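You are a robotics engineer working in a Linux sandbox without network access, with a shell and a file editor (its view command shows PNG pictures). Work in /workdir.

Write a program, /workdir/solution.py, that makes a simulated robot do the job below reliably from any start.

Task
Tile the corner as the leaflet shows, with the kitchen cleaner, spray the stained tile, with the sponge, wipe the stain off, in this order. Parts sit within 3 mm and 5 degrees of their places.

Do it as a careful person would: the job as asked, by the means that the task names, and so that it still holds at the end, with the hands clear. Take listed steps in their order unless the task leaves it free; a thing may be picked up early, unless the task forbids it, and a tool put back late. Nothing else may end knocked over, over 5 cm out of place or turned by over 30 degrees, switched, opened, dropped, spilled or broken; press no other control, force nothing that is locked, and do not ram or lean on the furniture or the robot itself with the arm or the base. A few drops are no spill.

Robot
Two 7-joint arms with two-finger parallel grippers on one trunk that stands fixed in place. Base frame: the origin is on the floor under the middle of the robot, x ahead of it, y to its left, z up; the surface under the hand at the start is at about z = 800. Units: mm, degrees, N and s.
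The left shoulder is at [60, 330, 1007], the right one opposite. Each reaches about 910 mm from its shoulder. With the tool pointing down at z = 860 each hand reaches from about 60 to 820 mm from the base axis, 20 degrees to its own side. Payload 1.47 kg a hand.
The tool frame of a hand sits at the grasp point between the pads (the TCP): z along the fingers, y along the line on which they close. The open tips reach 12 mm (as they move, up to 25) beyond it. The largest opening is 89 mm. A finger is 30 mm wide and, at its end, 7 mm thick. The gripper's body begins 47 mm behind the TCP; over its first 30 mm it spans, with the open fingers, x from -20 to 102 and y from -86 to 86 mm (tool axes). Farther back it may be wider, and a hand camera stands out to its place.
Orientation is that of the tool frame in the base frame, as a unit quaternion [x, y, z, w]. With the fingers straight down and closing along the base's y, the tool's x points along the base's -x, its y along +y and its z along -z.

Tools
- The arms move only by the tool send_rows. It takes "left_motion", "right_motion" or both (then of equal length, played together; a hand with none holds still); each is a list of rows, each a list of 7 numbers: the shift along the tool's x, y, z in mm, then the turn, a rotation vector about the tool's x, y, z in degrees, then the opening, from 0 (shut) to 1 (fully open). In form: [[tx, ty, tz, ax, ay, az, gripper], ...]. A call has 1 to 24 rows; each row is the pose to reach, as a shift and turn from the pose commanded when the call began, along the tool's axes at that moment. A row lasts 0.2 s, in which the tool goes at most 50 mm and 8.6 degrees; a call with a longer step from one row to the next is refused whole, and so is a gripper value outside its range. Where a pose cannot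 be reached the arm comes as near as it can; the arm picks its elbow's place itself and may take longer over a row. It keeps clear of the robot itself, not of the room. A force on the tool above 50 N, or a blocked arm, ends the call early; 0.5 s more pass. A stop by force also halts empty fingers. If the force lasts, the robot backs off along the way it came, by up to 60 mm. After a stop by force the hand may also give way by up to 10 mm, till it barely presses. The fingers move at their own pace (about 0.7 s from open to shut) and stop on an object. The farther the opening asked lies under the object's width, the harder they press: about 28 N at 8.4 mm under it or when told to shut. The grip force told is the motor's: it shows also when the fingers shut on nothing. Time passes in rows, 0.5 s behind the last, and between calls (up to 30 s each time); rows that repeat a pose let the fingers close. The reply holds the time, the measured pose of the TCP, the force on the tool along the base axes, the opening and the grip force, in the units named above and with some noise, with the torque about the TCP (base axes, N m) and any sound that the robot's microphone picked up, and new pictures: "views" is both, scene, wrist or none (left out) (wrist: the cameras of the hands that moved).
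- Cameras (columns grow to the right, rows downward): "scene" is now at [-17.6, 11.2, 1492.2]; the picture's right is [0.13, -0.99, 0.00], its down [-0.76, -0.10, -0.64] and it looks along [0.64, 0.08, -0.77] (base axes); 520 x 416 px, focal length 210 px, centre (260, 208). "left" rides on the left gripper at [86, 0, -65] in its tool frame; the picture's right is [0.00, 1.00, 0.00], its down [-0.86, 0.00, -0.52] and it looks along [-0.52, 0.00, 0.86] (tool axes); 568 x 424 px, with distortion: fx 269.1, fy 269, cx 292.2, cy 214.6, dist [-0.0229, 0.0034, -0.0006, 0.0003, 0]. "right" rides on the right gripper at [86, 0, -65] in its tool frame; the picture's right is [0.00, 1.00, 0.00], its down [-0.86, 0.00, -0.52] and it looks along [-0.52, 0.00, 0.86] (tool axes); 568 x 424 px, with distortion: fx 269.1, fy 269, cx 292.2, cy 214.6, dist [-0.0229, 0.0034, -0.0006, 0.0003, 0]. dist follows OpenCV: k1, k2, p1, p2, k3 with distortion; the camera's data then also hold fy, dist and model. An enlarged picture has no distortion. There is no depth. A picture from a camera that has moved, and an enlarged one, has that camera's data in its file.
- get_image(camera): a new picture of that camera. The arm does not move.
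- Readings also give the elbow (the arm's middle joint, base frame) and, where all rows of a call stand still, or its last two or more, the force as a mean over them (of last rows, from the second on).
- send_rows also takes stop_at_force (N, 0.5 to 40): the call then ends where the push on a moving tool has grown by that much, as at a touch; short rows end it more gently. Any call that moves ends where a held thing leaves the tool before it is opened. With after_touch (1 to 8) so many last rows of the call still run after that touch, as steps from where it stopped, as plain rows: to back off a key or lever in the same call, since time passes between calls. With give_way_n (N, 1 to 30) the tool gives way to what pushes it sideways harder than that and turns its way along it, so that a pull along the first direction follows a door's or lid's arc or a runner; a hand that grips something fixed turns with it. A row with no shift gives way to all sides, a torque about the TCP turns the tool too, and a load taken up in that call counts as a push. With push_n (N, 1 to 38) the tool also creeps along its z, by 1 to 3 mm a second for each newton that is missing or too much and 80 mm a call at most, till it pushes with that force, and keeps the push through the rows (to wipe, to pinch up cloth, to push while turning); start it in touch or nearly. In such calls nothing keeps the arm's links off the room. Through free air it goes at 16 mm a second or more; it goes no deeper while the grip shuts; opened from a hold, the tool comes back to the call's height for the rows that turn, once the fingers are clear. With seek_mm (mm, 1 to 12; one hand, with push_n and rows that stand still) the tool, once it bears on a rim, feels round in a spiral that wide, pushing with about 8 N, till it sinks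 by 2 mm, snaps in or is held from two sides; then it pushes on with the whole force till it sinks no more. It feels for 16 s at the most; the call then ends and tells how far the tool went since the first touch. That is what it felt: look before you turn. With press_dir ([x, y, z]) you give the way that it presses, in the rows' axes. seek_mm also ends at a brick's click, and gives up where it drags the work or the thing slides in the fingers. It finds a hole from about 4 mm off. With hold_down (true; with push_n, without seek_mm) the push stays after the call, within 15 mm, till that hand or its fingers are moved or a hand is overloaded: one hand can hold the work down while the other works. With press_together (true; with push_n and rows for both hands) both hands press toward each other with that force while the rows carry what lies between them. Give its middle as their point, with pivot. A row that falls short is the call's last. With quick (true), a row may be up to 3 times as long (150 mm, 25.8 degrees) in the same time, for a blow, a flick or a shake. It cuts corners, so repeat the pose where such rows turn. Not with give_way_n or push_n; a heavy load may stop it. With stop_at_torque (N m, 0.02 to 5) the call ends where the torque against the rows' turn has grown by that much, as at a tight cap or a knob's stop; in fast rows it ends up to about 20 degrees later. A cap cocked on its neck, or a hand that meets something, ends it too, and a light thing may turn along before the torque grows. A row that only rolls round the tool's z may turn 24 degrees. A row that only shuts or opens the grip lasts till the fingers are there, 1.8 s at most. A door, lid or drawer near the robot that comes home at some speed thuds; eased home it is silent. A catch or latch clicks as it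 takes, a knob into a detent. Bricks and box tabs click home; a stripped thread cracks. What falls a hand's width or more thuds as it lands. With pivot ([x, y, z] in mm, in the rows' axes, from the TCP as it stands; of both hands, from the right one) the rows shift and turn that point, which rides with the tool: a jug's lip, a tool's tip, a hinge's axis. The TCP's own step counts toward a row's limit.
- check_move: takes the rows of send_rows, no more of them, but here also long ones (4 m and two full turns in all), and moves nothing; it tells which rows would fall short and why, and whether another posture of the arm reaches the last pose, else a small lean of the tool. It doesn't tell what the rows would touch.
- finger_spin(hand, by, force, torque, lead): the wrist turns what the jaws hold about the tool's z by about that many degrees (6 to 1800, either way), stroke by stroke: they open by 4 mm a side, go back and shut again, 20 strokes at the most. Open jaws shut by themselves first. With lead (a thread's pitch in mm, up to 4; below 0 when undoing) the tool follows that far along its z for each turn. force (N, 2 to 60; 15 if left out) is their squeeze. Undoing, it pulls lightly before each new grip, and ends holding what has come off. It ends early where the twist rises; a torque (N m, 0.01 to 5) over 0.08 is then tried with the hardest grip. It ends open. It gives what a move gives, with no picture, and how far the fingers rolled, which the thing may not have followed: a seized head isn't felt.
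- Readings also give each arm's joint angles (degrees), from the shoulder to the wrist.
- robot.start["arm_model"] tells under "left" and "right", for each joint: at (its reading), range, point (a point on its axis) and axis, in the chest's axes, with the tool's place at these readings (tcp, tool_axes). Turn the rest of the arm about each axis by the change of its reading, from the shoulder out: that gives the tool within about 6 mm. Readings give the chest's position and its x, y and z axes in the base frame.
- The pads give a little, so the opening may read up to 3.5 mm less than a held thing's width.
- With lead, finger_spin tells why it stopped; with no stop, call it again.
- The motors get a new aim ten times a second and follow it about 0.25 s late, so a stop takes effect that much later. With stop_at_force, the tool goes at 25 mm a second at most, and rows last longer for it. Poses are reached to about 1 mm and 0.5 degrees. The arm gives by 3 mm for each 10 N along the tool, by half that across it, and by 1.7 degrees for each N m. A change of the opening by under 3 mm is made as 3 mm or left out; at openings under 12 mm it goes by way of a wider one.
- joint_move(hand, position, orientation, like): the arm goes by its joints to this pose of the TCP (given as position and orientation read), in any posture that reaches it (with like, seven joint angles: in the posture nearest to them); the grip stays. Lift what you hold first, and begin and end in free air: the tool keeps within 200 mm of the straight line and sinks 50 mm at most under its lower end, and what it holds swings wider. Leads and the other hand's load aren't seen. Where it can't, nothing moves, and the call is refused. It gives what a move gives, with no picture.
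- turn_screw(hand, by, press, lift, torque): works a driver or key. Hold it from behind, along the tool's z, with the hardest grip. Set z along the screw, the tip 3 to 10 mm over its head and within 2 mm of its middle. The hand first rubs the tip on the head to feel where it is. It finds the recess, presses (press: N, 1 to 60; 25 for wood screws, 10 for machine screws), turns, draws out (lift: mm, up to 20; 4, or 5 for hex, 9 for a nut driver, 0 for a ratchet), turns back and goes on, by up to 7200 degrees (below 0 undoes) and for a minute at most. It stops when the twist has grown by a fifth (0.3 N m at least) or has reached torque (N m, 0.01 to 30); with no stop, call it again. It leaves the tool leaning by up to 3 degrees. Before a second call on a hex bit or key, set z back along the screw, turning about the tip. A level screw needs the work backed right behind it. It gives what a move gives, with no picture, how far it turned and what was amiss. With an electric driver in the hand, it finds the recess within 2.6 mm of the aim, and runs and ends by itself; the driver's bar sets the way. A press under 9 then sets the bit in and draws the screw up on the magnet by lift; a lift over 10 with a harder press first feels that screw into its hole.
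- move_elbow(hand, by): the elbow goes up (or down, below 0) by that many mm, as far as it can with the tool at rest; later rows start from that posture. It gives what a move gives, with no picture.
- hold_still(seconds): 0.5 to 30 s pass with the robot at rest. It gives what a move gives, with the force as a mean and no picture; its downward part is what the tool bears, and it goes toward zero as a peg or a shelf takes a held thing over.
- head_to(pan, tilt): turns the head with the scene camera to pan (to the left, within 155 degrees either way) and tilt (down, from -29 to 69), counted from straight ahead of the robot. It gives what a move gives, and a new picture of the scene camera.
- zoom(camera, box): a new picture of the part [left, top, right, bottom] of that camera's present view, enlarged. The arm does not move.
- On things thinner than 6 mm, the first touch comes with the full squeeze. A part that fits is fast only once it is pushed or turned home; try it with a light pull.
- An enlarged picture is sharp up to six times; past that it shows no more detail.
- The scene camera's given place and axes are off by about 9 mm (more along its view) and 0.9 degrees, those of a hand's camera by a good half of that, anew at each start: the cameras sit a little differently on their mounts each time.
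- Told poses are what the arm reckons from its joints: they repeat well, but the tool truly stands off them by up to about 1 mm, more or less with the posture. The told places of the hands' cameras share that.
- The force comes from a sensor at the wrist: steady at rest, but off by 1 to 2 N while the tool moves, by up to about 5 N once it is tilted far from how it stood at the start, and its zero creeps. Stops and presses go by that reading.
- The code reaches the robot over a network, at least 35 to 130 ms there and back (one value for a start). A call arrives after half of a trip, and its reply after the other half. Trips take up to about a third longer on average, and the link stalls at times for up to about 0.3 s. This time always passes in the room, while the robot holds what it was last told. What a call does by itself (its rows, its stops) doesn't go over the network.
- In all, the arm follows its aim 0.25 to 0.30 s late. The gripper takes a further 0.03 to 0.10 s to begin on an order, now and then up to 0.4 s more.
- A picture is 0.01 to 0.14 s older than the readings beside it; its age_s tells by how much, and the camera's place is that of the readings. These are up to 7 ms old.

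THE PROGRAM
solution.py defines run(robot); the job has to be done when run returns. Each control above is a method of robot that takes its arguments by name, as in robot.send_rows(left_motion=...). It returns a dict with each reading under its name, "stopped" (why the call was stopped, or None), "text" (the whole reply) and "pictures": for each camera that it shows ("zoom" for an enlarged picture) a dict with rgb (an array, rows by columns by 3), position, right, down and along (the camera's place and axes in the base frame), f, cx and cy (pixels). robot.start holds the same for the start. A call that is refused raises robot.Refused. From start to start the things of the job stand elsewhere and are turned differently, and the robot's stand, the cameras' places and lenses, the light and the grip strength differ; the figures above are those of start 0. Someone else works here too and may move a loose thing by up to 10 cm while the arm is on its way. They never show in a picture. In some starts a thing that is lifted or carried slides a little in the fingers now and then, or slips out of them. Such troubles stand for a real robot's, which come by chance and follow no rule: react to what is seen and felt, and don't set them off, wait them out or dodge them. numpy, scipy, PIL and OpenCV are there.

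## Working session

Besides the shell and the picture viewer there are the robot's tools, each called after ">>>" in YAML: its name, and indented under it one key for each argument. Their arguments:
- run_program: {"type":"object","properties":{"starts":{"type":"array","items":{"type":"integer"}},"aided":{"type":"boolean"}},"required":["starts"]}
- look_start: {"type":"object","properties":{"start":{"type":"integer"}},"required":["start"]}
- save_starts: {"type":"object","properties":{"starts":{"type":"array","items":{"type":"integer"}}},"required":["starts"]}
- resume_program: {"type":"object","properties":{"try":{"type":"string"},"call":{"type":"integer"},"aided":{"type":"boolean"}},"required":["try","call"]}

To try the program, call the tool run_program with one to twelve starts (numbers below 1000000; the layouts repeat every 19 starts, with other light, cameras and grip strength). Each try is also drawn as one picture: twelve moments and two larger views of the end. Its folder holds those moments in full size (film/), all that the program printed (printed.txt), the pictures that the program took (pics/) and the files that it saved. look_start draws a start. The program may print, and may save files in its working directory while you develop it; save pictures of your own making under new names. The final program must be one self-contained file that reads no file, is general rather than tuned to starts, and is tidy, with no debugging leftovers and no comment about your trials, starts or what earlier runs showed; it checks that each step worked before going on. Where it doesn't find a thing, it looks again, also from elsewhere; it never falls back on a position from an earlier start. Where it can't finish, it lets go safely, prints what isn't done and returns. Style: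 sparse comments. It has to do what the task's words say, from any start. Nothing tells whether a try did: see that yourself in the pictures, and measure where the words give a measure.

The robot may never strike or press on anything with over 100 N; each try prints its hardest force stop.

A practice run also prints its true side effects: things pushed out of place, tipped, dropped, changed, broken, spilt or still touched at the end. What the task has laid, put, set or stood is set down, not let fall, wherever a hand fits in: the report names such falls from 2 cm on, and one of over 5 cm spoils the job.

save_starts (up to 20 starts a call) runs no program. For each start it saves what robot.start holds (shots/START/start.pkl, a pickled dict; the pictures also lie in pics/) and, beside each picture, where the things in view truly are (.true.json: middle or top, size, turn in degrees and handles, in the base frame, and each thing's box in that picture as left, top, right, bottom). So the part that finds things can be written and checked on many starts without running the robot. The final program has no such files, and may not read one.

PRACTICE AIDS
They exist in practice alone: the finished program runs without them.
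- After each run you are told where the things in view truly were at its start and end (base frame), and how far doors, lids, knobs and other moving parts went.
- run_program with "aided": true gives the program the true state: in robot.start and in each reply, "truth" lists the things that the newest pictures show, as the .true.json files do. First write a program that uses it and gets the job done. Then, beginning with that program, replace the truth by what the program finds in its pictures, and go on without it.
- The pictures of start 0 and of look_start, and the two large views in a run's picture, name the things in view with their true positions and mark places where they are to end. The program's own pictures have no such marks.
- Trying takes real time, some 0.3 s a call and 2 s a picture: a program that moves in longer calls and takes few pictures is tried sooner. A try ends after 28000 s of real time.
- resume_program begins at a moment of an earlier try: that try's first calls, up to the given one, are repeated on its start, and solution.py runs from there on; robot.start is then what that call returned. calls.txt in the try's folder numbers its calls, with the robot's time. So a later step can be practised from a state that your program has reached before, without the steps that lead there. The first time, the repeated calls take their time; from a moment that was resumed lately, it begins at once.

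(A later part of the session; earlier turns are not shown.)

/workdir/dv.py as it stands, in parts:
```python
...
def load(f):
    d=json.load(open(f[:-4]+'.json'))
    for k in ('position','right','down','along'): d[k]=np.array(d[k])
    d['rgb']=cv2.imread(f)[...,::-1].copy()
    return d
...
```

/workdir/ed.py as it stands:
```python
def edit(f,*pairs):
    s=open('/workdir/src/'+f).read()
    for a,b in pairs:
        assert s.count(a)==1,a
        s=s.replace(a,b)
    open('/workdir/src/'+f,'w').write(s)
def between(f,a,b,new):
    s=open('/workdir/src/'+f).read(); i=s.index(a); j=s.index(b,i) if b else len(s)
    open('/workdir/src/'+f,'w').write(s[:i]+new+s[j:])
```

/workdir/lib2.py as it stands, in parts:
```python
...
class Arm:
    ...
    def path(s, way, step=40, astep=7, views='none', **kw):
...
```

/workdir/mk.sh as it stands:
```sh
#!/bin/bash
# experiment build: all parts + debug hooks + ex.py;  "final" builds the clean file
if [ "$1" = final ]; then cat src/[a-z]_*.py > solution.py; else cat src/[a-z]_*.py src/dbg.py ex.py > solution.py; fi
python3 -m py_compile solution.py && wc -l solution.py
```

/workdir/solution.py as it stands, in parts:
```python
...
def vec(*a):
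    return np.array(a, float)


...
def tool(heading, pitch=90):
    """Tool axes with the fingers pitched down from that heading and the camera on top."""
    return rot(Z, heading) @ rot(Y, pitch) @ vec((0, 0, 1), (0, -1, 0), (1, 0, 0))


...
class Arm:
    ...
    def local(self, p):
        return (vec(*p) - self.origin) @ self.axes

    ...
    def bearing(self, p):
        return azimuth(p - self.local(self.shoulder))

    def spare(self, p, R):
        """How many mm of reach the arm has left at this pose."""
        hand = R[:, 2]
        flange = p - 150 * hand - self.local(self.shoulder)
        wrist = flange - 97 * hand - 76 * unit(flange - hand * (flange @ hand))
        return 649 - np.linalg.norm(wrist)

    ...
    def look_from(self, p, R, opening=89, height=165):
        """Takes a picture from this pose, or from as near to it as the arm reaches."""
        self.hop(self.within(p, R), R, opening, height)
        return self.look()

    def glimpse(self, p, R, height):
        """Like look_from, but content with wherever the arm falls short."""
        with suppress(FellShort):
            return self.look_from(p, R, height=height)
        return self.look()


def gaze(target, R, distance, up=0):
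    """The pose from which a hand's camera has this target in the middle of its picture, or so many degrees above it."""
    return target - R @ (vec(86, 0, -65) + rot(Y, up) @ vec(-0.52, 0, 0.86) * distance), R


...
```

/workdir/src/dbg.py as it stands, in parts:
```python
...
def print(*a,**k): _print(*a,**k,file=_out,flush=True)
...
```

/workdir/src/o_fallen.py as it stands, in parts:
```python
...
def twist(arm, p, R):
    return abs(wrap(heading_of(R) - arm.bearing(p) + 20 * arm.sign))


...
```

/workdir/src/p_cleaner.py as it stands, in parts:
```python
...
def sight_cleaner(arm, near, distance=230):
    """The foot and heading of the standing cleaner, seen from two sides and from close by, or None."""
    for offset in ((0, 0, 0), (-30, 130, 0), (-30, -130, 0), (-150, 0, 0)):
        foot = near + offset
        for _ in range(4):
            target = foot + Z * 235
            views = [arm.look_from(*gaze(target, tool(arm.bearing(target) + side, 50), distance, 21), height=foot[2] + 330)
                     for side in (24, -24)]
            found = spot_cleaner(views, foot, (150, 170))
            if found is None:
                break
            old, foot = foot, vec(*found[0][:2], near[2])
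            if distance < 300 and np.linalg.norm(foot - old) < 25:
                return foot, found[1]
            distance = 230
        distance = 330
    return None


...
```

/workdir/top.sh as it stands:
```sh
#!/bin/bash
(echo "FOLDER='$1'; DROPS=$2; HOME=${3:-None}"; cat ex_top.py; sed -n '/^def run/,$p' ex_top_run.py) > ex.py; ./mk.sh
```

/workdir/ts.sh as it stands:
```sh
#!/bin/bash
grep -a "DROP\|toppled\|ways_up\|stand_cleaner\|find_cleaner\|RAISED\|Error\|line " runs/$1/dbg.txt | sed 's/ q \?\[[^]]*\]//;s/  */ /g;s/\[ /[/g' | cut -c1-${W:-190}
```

```bash
cd /workdir && ls runs/120_start304 runs/120_start304/pics | head -60; cat src/f_things.py
```

```text
runs/120_start304:
calls.txt
dbg.txt
film
film.png
log.pkl
pics
printed.txt
solution.py

runs/120_start304/pics:
674_right.json
674_right.png
676_right.json
676_right.png
678_right.json
678_right.png
680_right.json
680_right.png
682_right.json
682_right.png
684_right.json
684_right.png
686_right.json
686_right.png
689_right.json
689_right.png
691_right.json
691_right.png
693_right.json
693_right.png
695_right.json
695_right.png
697_right.json
697_right.png
699_right.json
699_right.png
701_right.json
701_right.png
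703_right.json
703_right.png
705_right.json
705_right.png
707_right.json
707_right.png
711_right.json
711_right.png
715_right.json
715_right.png
719_right.json
719_right.png
734_right.json
734_right.png
736_right.json
736_right.png
738_right.json
738_right.png
740_right.json
740_right.png
742_right.json
def spot_standing(view, centre, half):
    """The middle and axes of the glaze of the nearest skirting tile that faces the view, or None."""
    table = grid(centre, 0, half, 1.5)

    def colour(offsets):
        colours = view.sample(table.reshape(-1, 1, 3) + offsets)
        count = np.isfinite(colours).sum(1)
        return (np.nansum(colours, 1) / np.where(count > 3, count, np.nan)).reshape(table.shape)

    down, along = -Z * np.linspace(10, 85, 10)[:, None], Y * np.linspace(-48, 48, 10)[:, None]
    sides = [np.linalg.norm((colour(down + s * Y * 54) - colour(down + s * Y * 59)) * WEIGHTS, axis=2) for s in (1, -1)]
    top = colour(along + X * 4.5)
    edges = [np.linalg.norm((top - colour(along + d)) * WEIGHTS, axis=2) for d in (X * 13, -Z * 7)]
    score = np.nan_to_num(np.tanh(np.array(sides + edges) / 0.3).prod(0) ** 0.25) * glazed(top - view.arm.neutral)
    good = (score > max(0.35, 0.7 * score.max())) & (score == ndimage.maximum_filter(score, 15))
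    for p in table[good]:
        middle, R, share = fit_face([view], (113, 85), p - Z * 42.5, vec(-Y, Z, -X).T, (10, 0.1, 10, 0.1), sides=3)
        if share.min() > 0.4 and share.mean() > 0.65:
            return middle - R[:, 1] * 10, R
    return None


def stain(view, middle, R):
    """How many square mm of the middle of a skirting tile's face are speckled dark."""
    a, b = np.meshgrid(np.arange(-48, 48.0), np.arange(-26, 26.0))
    light = view.sample(middle + a[..., None] * R[:, 0] + b[..., None] * R[:, 1])[..., 0]
    light = np.nan_to_num(light, nan=np.nanmedian(light))
    return int((cv2.morphologyEx(light, cv2.MORPH_BLACKHAT, np.ones((11, 1)))[5:-5] > 0.1).sum())


def orange(colour):
    return np.clip((colour[..., 1] - 0.55) / 0.4, 0, 1) * np.clip((colour[..., 1] / 2 - colour[..., 2] - 0.25) / 0.15, 0, 1)


def green(colour):
    return (colour[..., 2] > 0.11) & (colour[..., 2] - colour[..., 1] / 2 > 0.05)


def patches(view, wanted, centre, half):
    """Patches of a colour on the level plane through that centre: their points, 2 mm apart, and whether they are seen whole."""
    table = grid(centre, 0, half, 2)
    colours = view.sample(table) - view.arm.neutral
    unseen = ndimage.binary_dilation(np.isnan(colours[..., 0]), border_value=1)
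    labels, _ = ndimage.label(wanted(colours) > 0.4)
    return [(table[labels == i], not unseen[labels == i].any())
            for i in np.nonzero(np.bincount(labels.ravel()) > 6)[0] if i]


def spot_sponge(view, centre, half):
    """The middle and yaw of the sponge's green top, or None."""
    for points, whole in patches(view, green, centre, half):
        middle, (a, b), yaw = cv2.minAreaRect(points[:, :2].astype('f4'))
        if whole and 78 < max(a, b) < 104 and 50 < min(a, b) < 72 and 4 * len(points) > 0.88 * a * b:
            return vec(*middle, centre[2]), yaw + 90 * (a < b)
    return None


def prism(width, *outline):
    return vec(*[(x, y, z) for x, z in outline for y in (-width / 2, width / 2)])


def drum(*rings):
    return vec(*[level(a) * r + Z * z for a in range(0, 360, 30) for r, z in rings])


# The cleaner's neck, collar, trigger, nozzle and head, from the middle of its foot, and which of them are orange.
CLEANER = [(drum((12.7, 185), (12.7, 208)), 0), (drum((15.5, 208), (15.5, 226), (11, 240)), 1),
           (prism(10, (36, 243), (45, 243), (45, 201), (41, 201)), 1),
           (prism(13, (43, 251), (43, 265), (58, 251), (58, 265)), 1),
           (prism(25, (-41, 229), (-29, 262), (-20, 269), (43.5, 270), (43.5, 245)), 0)]


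def likeness(views, foot, R, around=()):
    """How well a cleaner with this foot and these axes explains the orange on it, and on shapes `around` it (0 to 1)."""
    common, total = 0, 50
    for view in views:
        order = (0, 1, 2, 3, 4) if (view.eye - foot) @ R[:, 0] < 43 else (0, 1, 2, 4, 3)
        parts = [(shape, 0) for shape in around] + [CLEANER[i] for i in order]
        outlines = [view.project(foot + shape @ R.T) for shape, _ in parts]
        low, high = (np.vstack(outlines).min(0).astype(int) - 6).clip(0), (np.vstack(outlines).max(0).astype(int) + 7).clip(0)
        window = slice(low[1], high[1]), slice(low[0], high[0])
        free = view.free[window]
        if not free.size:
            total += 200
            continue
        seen = orange(view.colours[window] - view.arm.neutral) * free
        drawn = np.zeros((free.shape[0] * 3, free.shape[1] * 3, 2), 'u1')
        for uv, (_, painted) in zip(outlines, parts):
            cv2.fillConvexPoly(drawn, cv2.convexHull(((uv - low) * 48 + 16).astype('i4')), (255 * painted, 255), shift=4)
        paint, body = cv2.resize(drawn, free.shape[::-1], interpolation=cv2.INTER_AREA).transpose(2, 0, 1) / 255
        common += 2 * (paint * seen).sum()
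        total += (paint ** 2 * free + seen ** 2 * np.maximum(body, 0.5 * cv2.dilate(body, np.ones((9, 9))))).sum()
    return common / total


def polish(misfit, start):
    options = {'initial_simplex': start + 4 * np.eye(len(start) + 1, len(start), -1), 'xatol': 0.2, 'fatol': 0.002}
    return optimize.minimize(misfit, start, method='Nelder-Mead', options=options)


def spot_held(view, foot, B):
    """The foot of a cleaner held at about this pose and the angle by which it has swung between the pads, or None."""
    def pose(s):
        R = B @ rot(Y, s[2])
        return foot + B @ (s[0], 0, s[1] + 235) - R[:, 2] * 235, R

    def misfit(s):
        return -likeness([view], *pose(s))

    guesses = sorted(product(range(-40, 41, 8), range(-40, 9, 8), range(-20, 21, 10)), key=misfit)[:3]
    best = min((polish(misfit, vec(*guess)) for guess in guesses), key=lambda fit: fit.fun)
    return (pose(best.x)[0], best.x[2]) if best.fun < -0.6 else None


def spot_cleaner(views, centre, half):
    """The foot and nozzle heading of the cleaner, tried round every small orange patch, or None."""
    guesses = []
    for view in views:
        for points, _ in patches(view, orange, centre + Z * 260, vec(*half) + 60):
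            if len(points) < 250:
                tries = [np.r_[points.mean(0) - Z * 260 - level(h) * r, h] for h in range(0, 360, 8) for r in (50, 56)]
                guesses += sorted(((likeness(views, t[:3], rot(Z, t[3])), t) for t in tries), key=lambda guess: -guess[0])[:3]
    fits = [polish(lambda s: 1e-3 * (s[2] - centre[2]) ** 2 - likeness(views, s[:3], rot(Z, s[3])), t)
            for _, t in sorted(guesses, key=lambda guess: -guess[0])[:10]]
    best = min(fits, key=lambda fit: fit.fun, default=None)
    if best is None or best.fun > -0.68:
        return None
    return best.x[:3], wrap(best.x[3])


def spot_toppled(views, centre):
    """The foot and axes of a cleaner in any lie, or None. Its collar is tried at each orange spot, with its label in line."""
    def pose(s):
        B = Rotation.from_euler('ZYZ', s[3:], degrees=True).as_matrix()
        return s[:3] - B[:, 2] * 221, B

    def misfit(s):
        return -likeness(views, *pose(s), [drum((30, 160), (65, 195), (65, 250), (30, 285))])

    def paint(points):
        return [np.nan_to_num(orange(view.sample(points) - view.arm.neutral)) for view in views]

    table = grid(centre * (1, 1, 0), 0, (260, 260), 4)[:, :, None] + Z * np.arange(-32, 150, 4)[:, None]
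    agreed = np.min(paint(table.reshape(-1, table.shape[2], 3)), 0).reshape(table.shape[:3])
    ball = ndimage.gaussian_filter(agreed, 2.5) - ndimage.gaussian_filter(agreed, 5)
    tops = (ball > 0.1) & (ball == ndimage.maximum_filter(ball, 7))
    lies = vec(*product(range(0, 360, 12), range(40, 125, 12)))
    label = np.stack([drum((25, -190), (25, -160), (25, -130)) @ pose(np.r_[0, 0, 0, lie, 0])[1].T for lie in lies])
    guesses = []
    for collar in table[tops][np.argsort(-ball[tops])[:6]]:
        likely = lies[np.argsort(-np.mean(paint(collar + label), (0, 2)))[:25]]
        guesses += sorted((np.r_[collar, lie, roll] for lie in likely for roll in range(0, 360, 30)), key=misfit)[:4]
    best = min((polish(misfit, guess) for guess in sorted(guesses, key=misfit)[:6]), key=lambda fit: fit.fun, default=None)
    return pose(polish(misfit, best.x).x) if best is not None and best.fun < -0.7 else None
```

```bash
cd /workdir && cat src/o_fallen.py | head -150; python3 - <<'E'
import pickle
s=pickle.load(open('shots/0/start.pkl','rb')) if __import__('os').path.exists('shots/0/start.pkl') else None
if s: print(s['arm_model']['left'])
E
```

```text
RAILS, BOARD_TOP, FRONT_SLOT = -3, -24, vec(-65.3, -302, 28.5)
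CORNERS = vec(*[(x, y, z) for z in (1, -1) for x, y in ((1, 1), (1, -1), (-1, -1), (-1, 1))]) * (LENGTH, HEIGHT, THICK) / 2
NEXT = [1, 2, 3, 0, 5, 6, 7, 4]
SUPPORTS = vec([(-999, -999, -99), (999, 999, BOARD_TOP)], [(-78, -347, -99), (92, -257, RAILS)],
               [(-BACK, SIDE, -99), (BACK, -SIDE, TILE)])
# The leaflet to the right of the board, and what stands behind the board.
CLUTTER = vec(*[[(x, -999, -99), (999, y, z)] for x, y, z in ((-35, -405, 10), (0, -405, 60), (40, -405, 240), (160, 999, 150))])


def ground(p):
    over = ((p[..., None, :2] > SUPPORTS[:, 0, :2]) & (p[..., None, :2] < SUPPORTS[:, 1, :2])).all(-1)
    return np.where(over, SUPPORTS[:, 1, 2], -99).max(-1)


def edge_maps(view, spread):
    """For each of 12 directions, how clearly an edge runs that way near each pixel; last, how busy the picture is there."""
    dy, dx = (ndimage.gaussian_filter(view.colours * WEIGHTS, (0.6, 0.6, 0), order) for order in ((1, 0, 0), (0, 1, 0)))
    maps = []
    for c, s, _ in map(level, range(0, 180, 15)):
        across, along = (np.linalg.norm(d, axis=2) for d in (c * dy - s * dx, c * dx + s * dy))
        clear = np.tanh(np.maximum(across - 2 * along, 0) / 0.025) * (across / (cv2.dilate(across, None) + 1e-6)) ** 2
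        near = np.max([cv2.dilate(clear, None, iterations=r) * (1 - r / (spread + 1)) for r in range(spread + 1)], 0)
        maps.append(cv2.GaussianBlur(near, (0, 0), 0.5))
    busy = cv2.blur((np.linalg.norm(np.hypot(dx, dy), axis=2) > 0.09) * 3.0, (15, 15)).clip(0, 1)
    return np.where(view.free, [*maps, busy], 0.1).astype('f4')


def outline_match(views, maps, p, F, boxes):
    """How well skirting tiles with these middles and axes fit the views: clear edges round an even face."""
    def at(table, way, uv):
        u, v = np.moveaxis((uv + 0.5).astype('i4').clip(0, np.array(table.shape[:0:-1]) - 1), -1, 0)
        return table[way, v, u]

    def along_edges(corners):
        return corners[:, :, None] + np.linspace(0.1, 0.9, 5)[:, None] * (corners[:, NEXT] - corners)[:, :, None]

    corners = p[:, None] + CORNERS @ F.transpose(0, 2, 1)
    total, count, busy, facing = 1, 4, 0, 0.3
    for view, table in zip(views, maps):
        eye = np.einsum('ni,nij->nj', view.eye - p, F)[:, None]
        shown = (eye[..., 2] * CORNERS[:, 2] > 0) | (((eye - CORNERS) * (CORNERS + CORNERS[NEXT]))[..., :2].sum(2) > 0)
        shown = shown[..., None].repeat(5, 2)
        if len(boxes):
            shown &= ~blocked(along_edges(corners).reshape(-1, 3), view.eye, boxes).reshape(shown.shape)
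        uv = view.project(corners)
        run, points = uv[:, NEXT] - uv, along_edges(uv)
        way = np.round(np.arctan2(run[..., 1:], run[..., :1]) * 12 / np.pi).astype(int) % 12
        total += (at(table, way, points) * shown).reshape(-1, 2, 4, 5).sum((1, 3))
        count += shown.reshape(-1, 2, 4, 5).sum((1, 3))
        weight = unit(eye)[:, 0, 2] ** 4
        busy += weight * at(table, 12, 0.6 * points[:, :4] + 0.4 * uv.mean(1)[:, None, None]).mean((1, 2))
        facing += weight
    return (total / count).prod(1) ** 0.25 * (1 - busy / facing)


def spot_fallen(views, near, others, boxes):
    """Tries many poses of a tile about that place and improves the best; returns its match, middle and axes."""
    def match(p, F):
        free = (np.linalg.norm(p[:, None] - others, axis=2).min(1) > 22) & ~blocked(p, p + Z, vec(IN_THE_WAY[0], WALLS[1]))
        return outline_match(views, maps, p, F, boxes if keep < 50 else ()) * free

    rng, count = np.random.default_rng(0), 200000
    slope, on_end = rng.choice([0, 28, 45, 62, 90], (count, 1)), rng.random((count, 1)) < 0.3
    F = Rotation.from_euler('ZXZ', np.c_[rng.uniform(0, 360, count), slope, 90 * on_end], degrees=True).as_matrix()
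    p = near + rng.normal(size=(count, 3)) * 60
    rise = (np.where(on_end, F[..., 0] * LENGTH, F[..., 1] * HEIGHT) * (slope > 0) + F[..., 2] * THICK) / 2
    p[:, 2] = ground(p - rise) + rise[:, 2]
    for spread, keep, tries in ((8, 3000, 1), (4, 400, 8), (2, 40, 20), (1, 8, 80)):
        maps = [edge_maps(view, spread) for view in views]
        score = match(p, F)
        best = np.argsort(-score)[:keep]
        p, F, score = p[best], F[best], score[best]
        for _ in range(20):
            step = rng.normal(size=(keep * tries, 6)) * rng.random((keep * tries, 1)) * (spread + 1) * 0.6
            q, G = p.repeat(tries, 0) + step[:, :3], turned(step[:, 3:]) @ F.repeat(tries, 0)
            new = match(q, G)
            best = new.reshape(keep, tries).argmax(1) + np.arange(keep) * tries
            better = new[best] > score
            p[better], F[better], score[better] = q[best[better]], G[best[better]], new[best[better]]
    return score.max(), p[score.argmax()], F[score.argmax()]


def shows_glaze(view, p, F):
    return glazed(np.nanmedian(view.sample(p + grid(np.zeros(3), 0, (45, 40), 5) @ F.T), (0, 1)) - view.arm.neutral)


def sight_fallen(arm, near, others, boxes):
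    """The middle and axes of a skirting tile that is none of the others, with z out of its glaze; or None."""
    best, found = 0.46, None
    for offset in ((0, 0, 0), (-90, 0, 0), (0, 110, 0), (0, -110, 0)):
        p = vec(*near[:2], 20) + offset
        for distance in (330, 270, 270):
            arm.unwind()
            views = [arm.glimpse(*gaze(p, tool(heading), distance, 8), 200) for heading in (180, 90, 0, -90)]
            old, (score, p, F) = p, spot_fallen(views, p, others, boxes)
            steady = distance < 300 and np.linalg.norm(p - old) < 15
            if steady and score > best:
                view = max(views, key=lambda view: abs(unit(view.eye - p) @ F[:, 2]) - blocked(p[None], view.eye, boxes)[0])
                best, found = score, (p, F @ rot(X, 180 * (((view.eye - p) @ F[:, 2] > 0) != shows_glaze(view, p, F))))
            if steady or score < 0.4:
                break
        if best > 0.51:
            break
    return found


def twist(arm, p, R):
    return abs(wrap(heading_of(R) - arm.bearing(p) + 20 * arm.sign))


def handy(arm, p, R):
    return twist(arm, p, R) < 165 and 10 < arm.spare(p - R[:, 2] * 60, R) < 540


def hook_path(hinge, out, up, span, rise, depth):
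    """The TCP's way to pinch a tile's edge so deep, askew by `rise`, and to raise it about the far edge till it is in line."""
    def gap(angle, depth):
        return (depth * np.sin(np.radians(rise - angle)) + THICK) / np.cos(np.radians(rise - angle))

    def point(angle, gap, depth):
        return hinge + rot(axis, angle) @ out * span + rot(axis, rise) @ (up * gap / 2 + out * (tip(gap) - depth))

    axis, opening = np.cross(out, up), gap(0, depth) + 10
    loose, start = [point(0, opening - 10, depth)], 0
    if depth < 6:
        # One finger first raises the edge till there is room to reach deeper.
        loose += [point(0, opening, depth), point(6, opening, depth), point(14, opening, 10)]
        depth, start = 10, 18
    return loose, [point(angle, gap(angle, depth), depth) for angle in np.linspace(start, rise, 6)], opening


def hooks(arm, p, F, boxes):
    """The best way to take a fallen tile by each edge that a finger gets under, as (path, tool axes, span)."""
    up, found = F[:, 2] * np.copysign(1, F[2, 2]), {}
    for (i, span), end, pitch, side in product(((1, HEIGHT), (0, LENGTH)), (1, -1), (42, 55, 72, 90), (1, -1)):
        out = F[:, i] * end
        axis, slope = np.cross(out, up), np.degrees(np.arctan2(out[2], up[2]))
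        rise = max(pitch - slope, 0)
        if abs(axis[2]) > 0.35 or rise > 60 or slope > pitch + 8:
            continue
        R = rot(axis, rise) @ np.c_[axis * side, up * side, -out]
        for depth in range(11, 1 if rise > 20 else 7, -1):
            loose, shut, opening = path = hook_path(p - (out * span + up * THICK) / 2, out, up, span, rise, depth)
            stages = [(q, opening) for q in loose] + [(q, THICK) for q in shut]
            if all(hand_clear(q, R, width, boxes) and handy(arm, q, R) for q, width in stages):
                cost = rise / 2 + twist(arm, p, R) / 10 - 5 * depth - 20 * i
                if cost < found.get((i, end), [np.inf])[0]:
                    found[i, end] = cost, path, R, span
                break
    return [item[1:] for item in sorted(found.values(), key=lambda item: item[0])]
{'at': [62.49, -28.38, -23.47, 114.35, -10.94, 92.01, -138.83], 'range': [[-175.0, 175.0], [-116.0, 118.0], [-175.0, 175.0], [-3.0, 181.0], [-175.0, 175.0], [-95.0, 178.0], [-175.0, 175.0]], 'point': [[60.0, 330.0, 0.0], [60.0, 330.0, 0.0], [-4.3, 453.5, 257.8], [33.8, 425.6, 280.7], [299.0, 212.9, 368.5], [299.0, 212.9, 368.5], [356.2, 162.9, 271.5]], 'axis': [[0.0, 0.0, -1.0], [0.8869, 0.4619, 0.0], [0.2196, -0.4216, -0.8798], [0.6517, 0.7345, -0.1893], [-0.7519, 0.6583, -0.0345], [0.6587, 0.7524, 0.0004], [0.0002, -0.0007, 1.0]], 'slides': [False, False, False, False, False, False, False], 'tcp': [356.1, 163.0, 121.7], 'tool_axes': [[-1.0, 0.0005, 0.0002], [0.0005, 1.0, 0.0007], [-0.0002, 0.0007, -1.0]]}
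```

View /workdir/runs/120_start304/film.png

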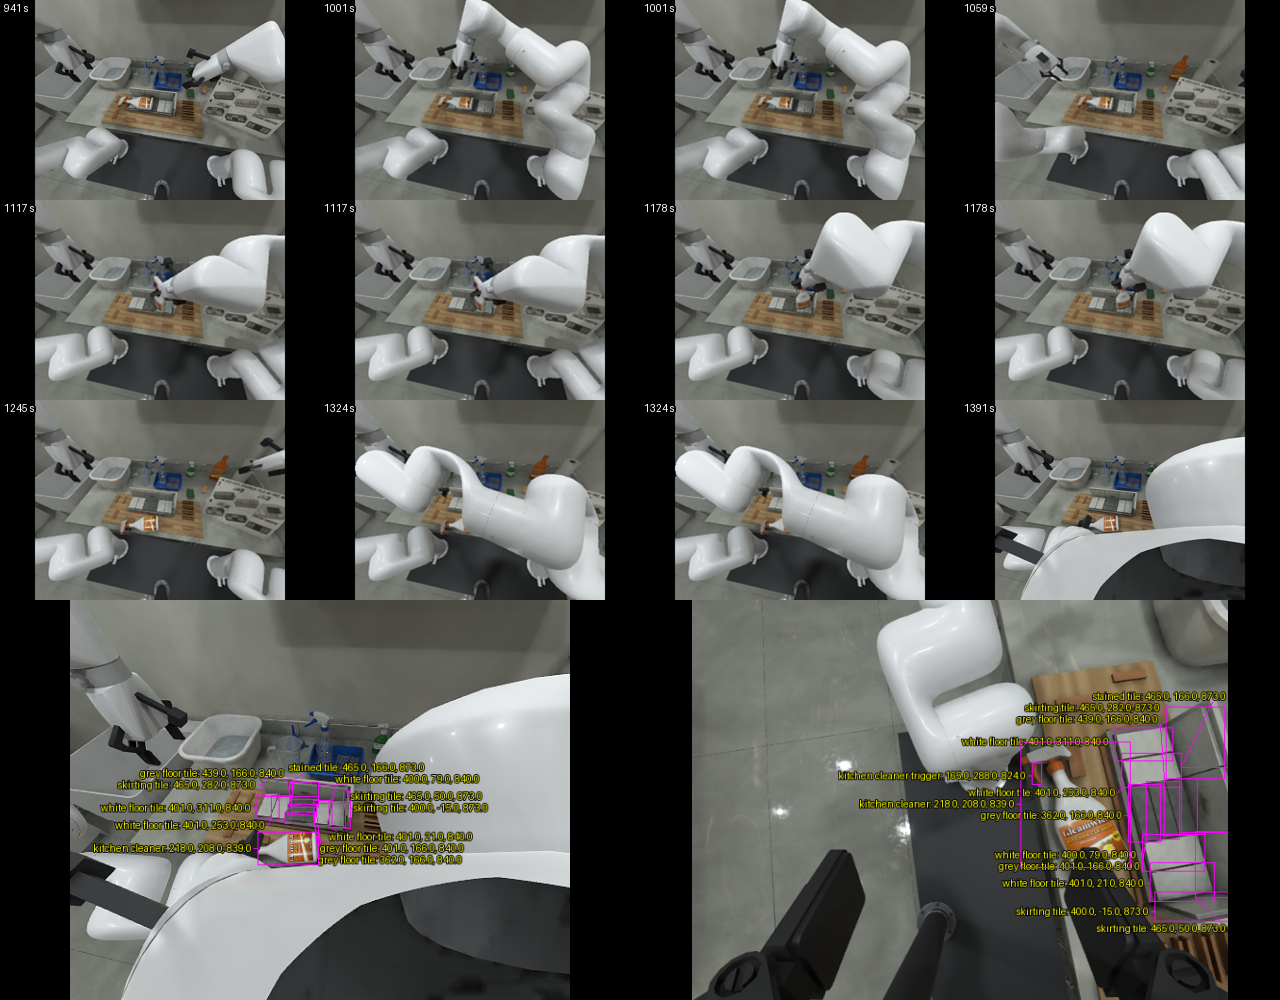

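```bash
cd /workdir && python3 - <<'E'
from ed import *
edit('o_fallen.py',("""    return twist(arm, p, R) < 165 and 10 < arm.spare(p - R[:, 2] * 60, R) < 540
""","""    roomy = np.linalg.norm((p - R[:, 2] * 100 - arm.local(arm.shoulder))[:2]) > 190
    return roomy and twist(arm, p, R) < 165 and 10 < arm.spare(p - R[:, 2] * 60, R) < 540
"""))
edit('p_cleaner.py',("""            target = foot + Z * 235
            views = [arm.look_from(*gaze(target, tool(arm.bearing(target) + side, 50), distance, 21), height=foot[2] + 330)
                     for side in (24, -24)]
""","""            target = vec(max(foot[0], -130), foot[1], foot[2] + 235)
            views = [arm.glimpse(*gaze(target, tool(arm.bearing(target) + side, 50), distance, 21), foot[2] + 330)
                     for side in (24, -24)]
"""))
E
./top.sh 114_start304 "[]" "(380,-414,102)"; grep -n "def revive" -A22 src/dbg.py; cat runs/120_start304/solution.py | grep -a "^FOLDER"; cat runs/117_start304/solution.py | grep -a "^FOLDER\|^DROPS"; ./ts.sh 117_start304 | head; tail -2 runs/117_start304/calls.txt;  ./ts.sh 118_start304 | head; ls runs | tail -22
```

```text
2051 solution.py
64:def revive(robot,side,folder,wound=None):
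65-    """An arm in the frame that it had in that run."""
66-    prep(robot); A=Arm(robot,side)
67-    e=[e for e in _pk.load(open(f'/workdir/runs/{folder}/log.pkl','rb')) if e['side']==side and e['origin'].any()][-1]
68-    A.rebase(e['origin'],azimuth(e['axes'][:,0])); A.mount=e['mount']; A.neutral=e['neutral']
69-    return A
70-for _n in 'take_cleaner set_cleaner squeeze scrub wipe_stain'.split(): _trace(_n,None,lambda r,A,*a:f'{_fmt(r)} {A.p} w {A.width} {A.reply[A.side+"_finger_force"]} F {A.force} {qs(A)}')
71-_trace('sight_cleaner',None,lambda r,A,*a:f'{_fmt(r)} {qs(A)}'); _trace('sight_sponge')
72-_trace('spot_held',None,lambda r,v,f,B:r and f'{(r[0]+B@rot(Y,r[1])@TRIGGER-f-B@TRIGGER)@B} {r[1]:.1f}')
73-_trace('carry_cleaner',None,lambda r,A,g,s,t:f'angle {g.angle:.0f} {s.yaw:.0f}->{t[1]:.0f} ---')
74-_read=Arm.read; QLOG=[]
75-def _rd(self,reply):
76-    r=_read(self,reply); self.force=vec(*reply[self.side+'_ft_force'])@self.axes; QLOG.append((reply['clock'],self.side,reply[self.side+'_joint angles'],TAG[-1] if TAG else '')); return r
77-Arm.read=_rd
78-
79-_grip=Arm.grip
80-def _gr(self,o):
81-    if o==14: print('     release F',self.force,'M',self.reply['right_moment'],self.p-self.aim)
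82-    return _grip(self,o)
83-Arm.grip=_gr
84-_jm=Arm.swing
85-def _sw(self,*a):
86-    t=self.reply['clock']; n=len(QLOG); _jm(self,*a)
FOLDER='114_start304'; DROPS=[('home',2,3),('home',2,3),('home',2,4)]; HOME=(380,-414,102)
FOLDER='114_start304'; DROPS=[('home',3,6),('home',3,6),('home',3,6),('home',6,12)]
 find_cleaner [379.8 -414.5 -35. ] 102 TRUE [377.9 -412.9 99.7] y-78.0 t0
 find_cleaner [-5.9 -98.8 10. ] 117 TRUE [-7.3 -97.9 144.7] y-63.0 t0
 find_cleaner [-8.5 -62.1 10. ] 26 TRUE [-5.2 -60.9 144.7] y-155.0 t0
 find_cleaner [-7.2 -99.2 10. ] 120 TRUE [-8.3 -97.9 144.7] y-60.0 t0
 DROP 3 [-21.3 -104.7 330.3] 25 -95.0 42
 sight_toppled foot [-162.8 96.6 113.4] mid [-33. 61. 102.6] axis -15 tilt 94 noz [-0.3 1.2 -9.9] TRUE [-19.9 58.2 63.7] y-104.0 t61 #26
 ways_up [(0, 14)]
 stand_cleaner RAISED Slipped('the cleaner could not be taken') [45.9 34.6 147.8] 1015.2
 sight_toppled foot [260.4 -13.6 116.7] mid [130.1 18.5 102. ] axis 166 tilt 95 noz [1. 0.3 -9.9] TRUE [-19.9 58.2 63.7] y-104.0 t61 #40
 ways_up []
557 1079.3 s send_rows
558 1079.3 s get_image
 find_cleaner [379.7 -414.1 -35. ] 102 TRUE [377.9 -412.9 99.7] y-78.0 t0
 find_cleaner [-8.1 -100.3 10. ] 115 TRUE [-9.3 -98.9 144.7] y-64.0 t0
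 find_cleaner [-7.7 -61.4 10. ] 26 TRUE [-4.2 -59.9 144.7] y-155.0 t0
 find_cleaner [-7.8 -96.8 10. ] 118 TRUE [-9.3 -95.9 144.7] y-61.0 t0
 DROP 4 [-21.4 -101.9 348.8] 23 -95.0 42
 sight_toppled RAISED Trouble('the kitchen cleaner was not found') [262.9 -353.9 343.2] 1042.3
 find_cleaner RAISED Trouble('the kitchen cleaner was not found') [262.9 -353.9 343.2] 1042.3
 File "solution.py", line 2034, in run
 File "solution.py", line 1695, in bring_cleaner
 find_cleaner(arm, cleaner, near)
114_start307
114_start308
114_start309
114_start310
114_start311
115_start312
115_start313
115_start314
115_start315
115_start316
115_start317
115_start318
115_start319
115_start320
115_start321
115_start322
115_start323
116_start323
117_start304
118_start304
119_start304
120_start304
```

```bash
cd /workdir && for r in 117_start304 118_start304 116_start323; do echo == $r; grep -an "DROP\|Slipped" runs/$r/dbg.txt | head -3 | cut -c1-200; grep -a -A3 "DROP\|RAISED Slipped" runs/$r/dbg.txt | head -8 | cut -c1-160; done; sed -n '470,510p' runs/117_start304/calls.txt | tr '\n' ';'; echo;  sed -n '470,510p' runs/118_start304/calls.txt | tr '\n' ';'; echo; cat runs/116_start323/printed.txt; tail -3 runs/116_start323/calls.txt; ls runs/116_start323
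```

```text
== 117_start304
28:   DROP 3 [ -21.3 -104.7  330.3] 25 -95.0 42
37:   stand_cleaner RAISED Slipped('the cleaner could not be taken') [ 45.9  34.6 147.8] q [55, 44, -15, 52, 29, 89, 57] 1015.2
   DROP 3 [ -21.3 -104.7  330.3] 25 -95.0 42
   spot_cleaner None
   spot_cleaner None
   spot_cleaner ([ 201.7 -477.7   10.2] 161.85)
--
   stand_cleaner RAISED Slipped('the cleaner could not be taken') [ 45.9  34.6 147.8] q [55, 44, -15, 52, 29, 89, 57] 1015.2
   spot_cleaner None
   spot_cleaner None
== 118_start304
28:   DROP 4 [ -21.4 -101.9  348.8] 23 -95.0 42
   DROP 4 [ -21.4 -101.9  348.8] 23 -95.0 42
   spot_cleaner None
   spot_cleaner None
   spot_cleaner ([ 202.4 -478.1   10.2] 161.77)
== 116_start323
470 913.0 s get_image;471 915.0 s send_rows;472 915.0 s get_image;473 919.2 s joint_move;474 920.7 s send_rows;475 924.3 s send_rows;476 925.5 s send_rows;477 927.2 s send_rows;478 929.8 s send_rows;479 931.4 s send_rows;480 933.5 s send_rows;481 934.9 s send_rows;482 937.1 s send_rows;483 937.1 s get_image;484 939.1 s send_rows;485 939.2 s get_image;486 943.9 s send_rows;487 943.9 s get_image;488 945.7 s send_rows;489 945.8 s get_image;490 950.0 s send_rows;491 950.1 s get_image;492 952.1 s send_rows;493 952.1 s get_image;494 956.6 s send_rows;495 956.6 s get_image;496 958.6 s send_rows;497 958.7 s get_image;498 963.3 s send_rows;499 963.4 s get_image;500 965.2 s send_rows;501 965.2 s get_image;502 970.4 s send_rows;503 970.5 s get_image;504 972.6 s send_rows;505 972.7 s get_image;506 975.0 s send_rows;507 975.1 s get_image;508 986.5 s send_rows;509 987.6 s send_rows;510 987.6 s get_image;
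470 916.3 s get_image;471 918.1 s send_rows;472 918.2 s get_image;473 923.5 s joint_move;474 925.0 s send_rows;475 928.6 s send_rows;476 929.6 s send_rows;477 931.4 s send_rows;478 934.2 s send_rows;479 935.0 s send_rows;480 937.0 s send_rows;481 938.3 s send_rows;482 941.3 s send_rows;483 941.4 s get_image;484 943.4 s send_rows;485 943.4 s get_image;486 949.6 s send_rows;487 949.6 s get_image;488 951.5 s send_rows;489 951.6 s get_image;490 957.0 s send_rows;491 957.1 s get_image;492 959.1 s send_rows;493 959.1 s get_image;494 964.7 s send_rows;495 964.7 s get_image;496 966.7 s send_rows;497 966.8 s get_image;498 971.4 s send_rows;499 971.4 s get_image;500 973.4 s send_rows;501 973.5 s get_image;502 979.6 s send_rows;503 979.6 s get_image;504 981.4 s send_rows;505 981.5 s get_image;506 988.0 s send_rows;507 988.1 s get_image;508 990.3 s send_rows;509 990.3 s get_image;510 992.6 s send_rows;
start [ 378.1   60.7 1135.5] 0.0 24 [{'name': 'kitchen cleaner', 'centre': [380.0, 113.0, 904.0], 'size': [111.0, 58.0, 270.0], 'yaw': -75.0, 'tilt': 60, 'foot_top_z': [805.0, 1003.0]}] clock: 983.0
left_position: [300.5, 449.6, 1199.9]
left_orientation: [-0.705, 0.709, -0.001, 0.002]
left_ft_force: [-0.3, -0.3, 0.2]
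left_moment: [0.03, -0.06, 0.0]
left_width: 88.9
left_finger_force: 0.1
left_joint angles: [20.6, -39.6, -24.1, 107.1, -16.1, 109.1, -94.2]
left_elbow: [-72.9, 403.2, 1262.9]
right_position: [378.1, 60.7, 1135.5]
right_orientation: [0.894, 0.189, 0.398, -0.085]
right_ft_force: [-0.1, 0.6, 0.0]
right_moment: [0.01, 0.03, -0.07]
right_width: 0.0
right_finger_force: 13.9
right_joint angles: [50.7, -22.1, 6.1, 129.3, -38.5, 36.6, 57.3]
right_elbow: [17.0, -373.9, 129
510 983.0 s send_rows
511 983.1 s get_image
512 983.1 s get_image
calls.txt
dbg.txt
film
film.png
pics
printed.txt
solution.py
```

```bash
cd /workdir && ./top.sh 114_start304 "[('home',3,6),('home',6,10)]" "(380,-414,102)"
```

```text
2051 solution.py
```

>>> resume_program:
  try: "117_start304"
  call: 481
  aided: true

```text
start 304: the program ran to its end; ended at 1257 s after 146 calls; force stops 0; side effects: none; picture: runs/121_start304/film.png
truly, at the start (base frame, mm): white floor tile middle [285.0, 435.0, 824.0], turned 0.0 degrees; white floor tile middle [258.0, 305.0, 824.0], turned -90.0 degrees; white floor tile middle [258.0, 11.0, 824.0], turned -90.0 degrees; white floor tile middle [258.0, -136.0, 824.0], turned -90.0 degrees; grey floor tile middle [432.0, 415.0, 824.0], turned 0.0 degrees; grey floor tile middle [432.0, 485.0, 824.0], turned 0.0 degrees; grey floor tile middle [258.0, 158.0, 824.0], turned -90.0 degrees; skirting tile middle [479.0, -136.0, 863.0], turned -90.0 degrees; stained tile middle [335.0, -136.0, 863.0], turned -90.0 degrees; skirting tile middle [383.0, -136.0, 863.0], turned -90.0 degrees; skirting tile middle [431.0, -136.0, 863.0], turned -90.0 degrees; kitchen cleaner middle [779.0, -246.0, 935.0], turned -78.0 degrees; sponge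 middle [586.0, -158.0, 816.0]; corner panel middle [406.0, 160.0, 873.0], turned -90.0 degrees; blue nozzle middle [728.0, 173.0, 1068.0], turned to 0.0 degrees (shut 0.0, open 90.0); spray head middle [721.0, 122.0, 945.0], turned -97.0 degrees
truly, at the end (base frame, mm): white floor tile middle [401.0, 311.0, 840.0], turned -180.0 degrees; white floor tile middle [401.0, 253.0, 840.0], turned 180.0 degrees; white floor tile middle [401.0, 21.0, 840.0], turned 0.0 degrees; white floor tile middle [400.0, 79.0, 840.0], turned 0.0 degrees; grey floor tile middle [439.0, 166.0, 840.0], turned -90.0 degrees; grey floor tile middle [401.0, 166.0, 840.0], turned -90.0 degrees; grey floor tile middle [362.0, 166.0, 840.0], turned -90.0 degrees; skirting tile middle [401.0, -15.0, 873.0], turned 180.0 degrees; stained tile middle [465.0, 166.0, 873.0], turned -90.0 degrees; skirting tile middle [465.0, 282.0, 873.0], turned -90.0 degrees; skirting tile middle [465.0, 50.0, 873.0], turned -90.0 degrees; kitchen cleaner middle [397.0, 142.0, 980.0], turned -1.0 degrees; sponge middle [586.0, -158.0, 816.0]; kitchen cleaner trigger middle [361.0, 142.0, 1070.0], turned to -0.0 degrees (shut 0.0, open 20.0); corner panel middle [406.0, 160.0, 873.0], turned -90.0 degrees; tiling board middle [355.0, 140.0, 816.0], turned -90.0 degrees
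truly, parts that move: blue nozzle turns from 0 (shut) to 90 (open) degrees: 0 at the start, 0 to 0 on the way, 0 at the end; blue trigger turns from 0 (shut) to 30 (open) degrees: -0 at the start, -0 to -0 on the way, -0 at the end; kitchen cleaner trigger turns from 0 (shut) to 20 (open) degrees: -0 at the start, -0 to -0 on the way, -0 at the end
FAILED FellShort('the right arm could not reach its goal')
```

```bash
cd /workdir; ./ts.sh 121_start304; grep -av "^  File\|^    [~a-z]" runs/121_start304/dbg.txt | cut -c1-200 | head -50
```

```text
 sight_toppled foot [-141.3 83.5 8.5] mid [-22.3 57.7 66.9] axis -13 tilt 64 noz [2.4 9.7 -0.2] TRUE [-19.9 58.2 63.7] y-104.0 t61 #16
 ways_up [(-1.37, 'r', -75, 42), (-1.23, 'r', -75, 28), (-1.03, 'r', -75, 14)]
 ways_up []
 stand_cleaner RAISED Slipped('the cleaner could not be taken') [44.4 27. 151.1] 1023.3
 sight_toppled foot [-139.9 84.9 6. ] mid [-21.7 58.3 65.6] axis -14 tilt 64 noz [2.4 9.7 0.1] TRUE [-19.9 58.2 63.7] y-104.0 t61 #30
 ways_up [(-1.36, 'r', -75, 42), (-1.22, 'r', -75, 28), (-1.15, 'r', -95, 14), (-1.02, 'r', -75, 14)]
 ways_up []
 stand_cleaner RAISED Slipped('the cleaner could not be taken') [35.4 27.4 148.8] 1108.7
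 sight_toppled foot [-139.9 84.2 5.8] mid [-21.8 58.1 65.7] axis -14 tilt 64 noz [2.4 9.7 -0.1] TRUE [-19.9 58.2 63.7] y-103.0 t61 #44
 ways_up [(-1.37, 'r', -75, 42), (-1.23, 'r', -75, 28), (-1.15, 'r', -95, 14), (-1.03, 'r', -75, 14)]
 ways_up []
 stand_cleaner t1231.1
 find_cleaner [-0.8 -23. 10. ] 179 TRUE [-3.1 -23.9 144.7] y-1.0 t0
 take_cleaner RAISED FellShort('the right arm could not reach its goal') [-25.9 -129. 348.7] 1257.1
 carry_cleaner RAISED FellShort('the right arm could not reach its goal') [-25.9 -129. 348.7] 1257.1
 File "solution.py", line 2048, in run
 File "solution.py", line 1704, in bring_cleaner
 File "solution.py", line 2043, in carry_cleaner
 File "solution.py", line 1930, in g
 File "solution.py", line 1601, in carry_cleaner
 File "solution.py", line 1930, in g
 File "solution.py", line 1572, in take_cleaner
 File "solution.py", line 1968, in _fo
 File "solution.py", line 171, in follow
 File "solution.py", line 1968, in _fo
 File "solution.py", line 170, in follow
   spot_cleaner None
   spot_cleaner None
   spot_cleaner ([ 200.4 -477.6   10.8] 162.32)
   spot_cleaner None
   spot_cleaner None
  sight_cleaner None q[59,-54,18,120,-8,79,36] t969.1
  sight_toppled foot [-141.3   83.5    8.5] mid [-22.3  57.7  66.9] axis -13 tilt 64 noz [ 2.4  9.7 -0.2] TRUE [-19.9  58.2  63.7] y-104.0 t61 #16
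  ways_up [(-1.37, 'r', -75, 42), (-1.23, 'r', -75, 28), (-1.03, 'r', -75, 14)]
  ways_up []
   stand_cleaner RAISED Slipped('the cleaner could not be taken') [ 44.4  27.  151.1] q [54, 37, -13, 65, 28, 81, 45] 1023.3
   spot_cleaner None
   spot_cleaner None
   spot_cleaner None
   spot_cleaner None
  sight_cleaner None q[50,-37,25,113,-7,66,34] t1052.1
  sight_toppled foot [-139.9   84.9    6. ] mid [-21.7  58.3  65.6] axis -14 tilt 64 noz [2.4 9.7 0.1] TRUE [-19.9  58.2  63.7] y-104.0 t61 #30
  ways_up [(-1.36, 'r', -75, 42), (-1.22, 'r', -75, 28), (-1.15, 'r', -95, 14), (-1.02, 'r', -75, 14)]
  ways_up []
   stand_cleaner RAISED Slipped('the cleaner could not be taken') [ 35.4  27.4 148.8] q [57, 25, -7, 84, 12, 60, 53] 1108.7
   spot_cleaner None
   spot_cleaner None
   spot_cleaner None
   spot_cleaner None
  sight_cleaner None q[46,-38,28,112,-3,67,31] t1138.0
  sight_toppled foot [-139.9   84.2    5.8] mid [-21.8  58.1  65.7] axis -14 tilt 64 noz [ 2.4  9.7 -0.1] TRUE [-19.9  58.2  63.7] y-103.0 t61 #44
  ways_up [(-1.37, 'r', -75, 42), (-1.23, 'r', -75, 28), (-1.15, 'r', -95, 14), (-1.03, 'r', -75, 14)]
  ways_up []
   set_cleaner None [ -30.5 -198.8  355.4] w 42.9 0.1 F [ 1.2 -1.2 -0.2] q[84,13,-69,75,-141,-86,119] t1231.1
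  stand_cleaner q[84,13,-69,75,-141,-86,119] t1231.1
   spot_cleaner ([ -0.7 -23.3   9.6] 178.02)
   spot_cleaner ([ -0.8 -23.    9.8] 178.83)
  sight_cleaner ([ -0.8 -23.   10. ] 178.83) q[-46,-47,61,87,-133,-74,176] t1242.4
 find_cleaner [ -0.8 -23.   10. ] 179 TRUE [ -3.1 -23.9 144.7] y-1.0 t0
      swing right 1 9.4 q[23,26,25,48,14,128,-124] t1251.8
   take_cleaner RAISED FellShort('the right arm could not reach its goal') [ -25.9 -129.   348.7] q [27, 40, 34, 27, 6, 134, -118] 1257.1
  carry_cleaner RAISED FellShort('the right arm could not reach its goal') [ -25.9 -129.   348.7] q [27, 40, 34, 27, 6, 134, -118] 1257.1
Traceback (most recent call last):
<run_path>.FellShort: the right arm could not reach its goal
```

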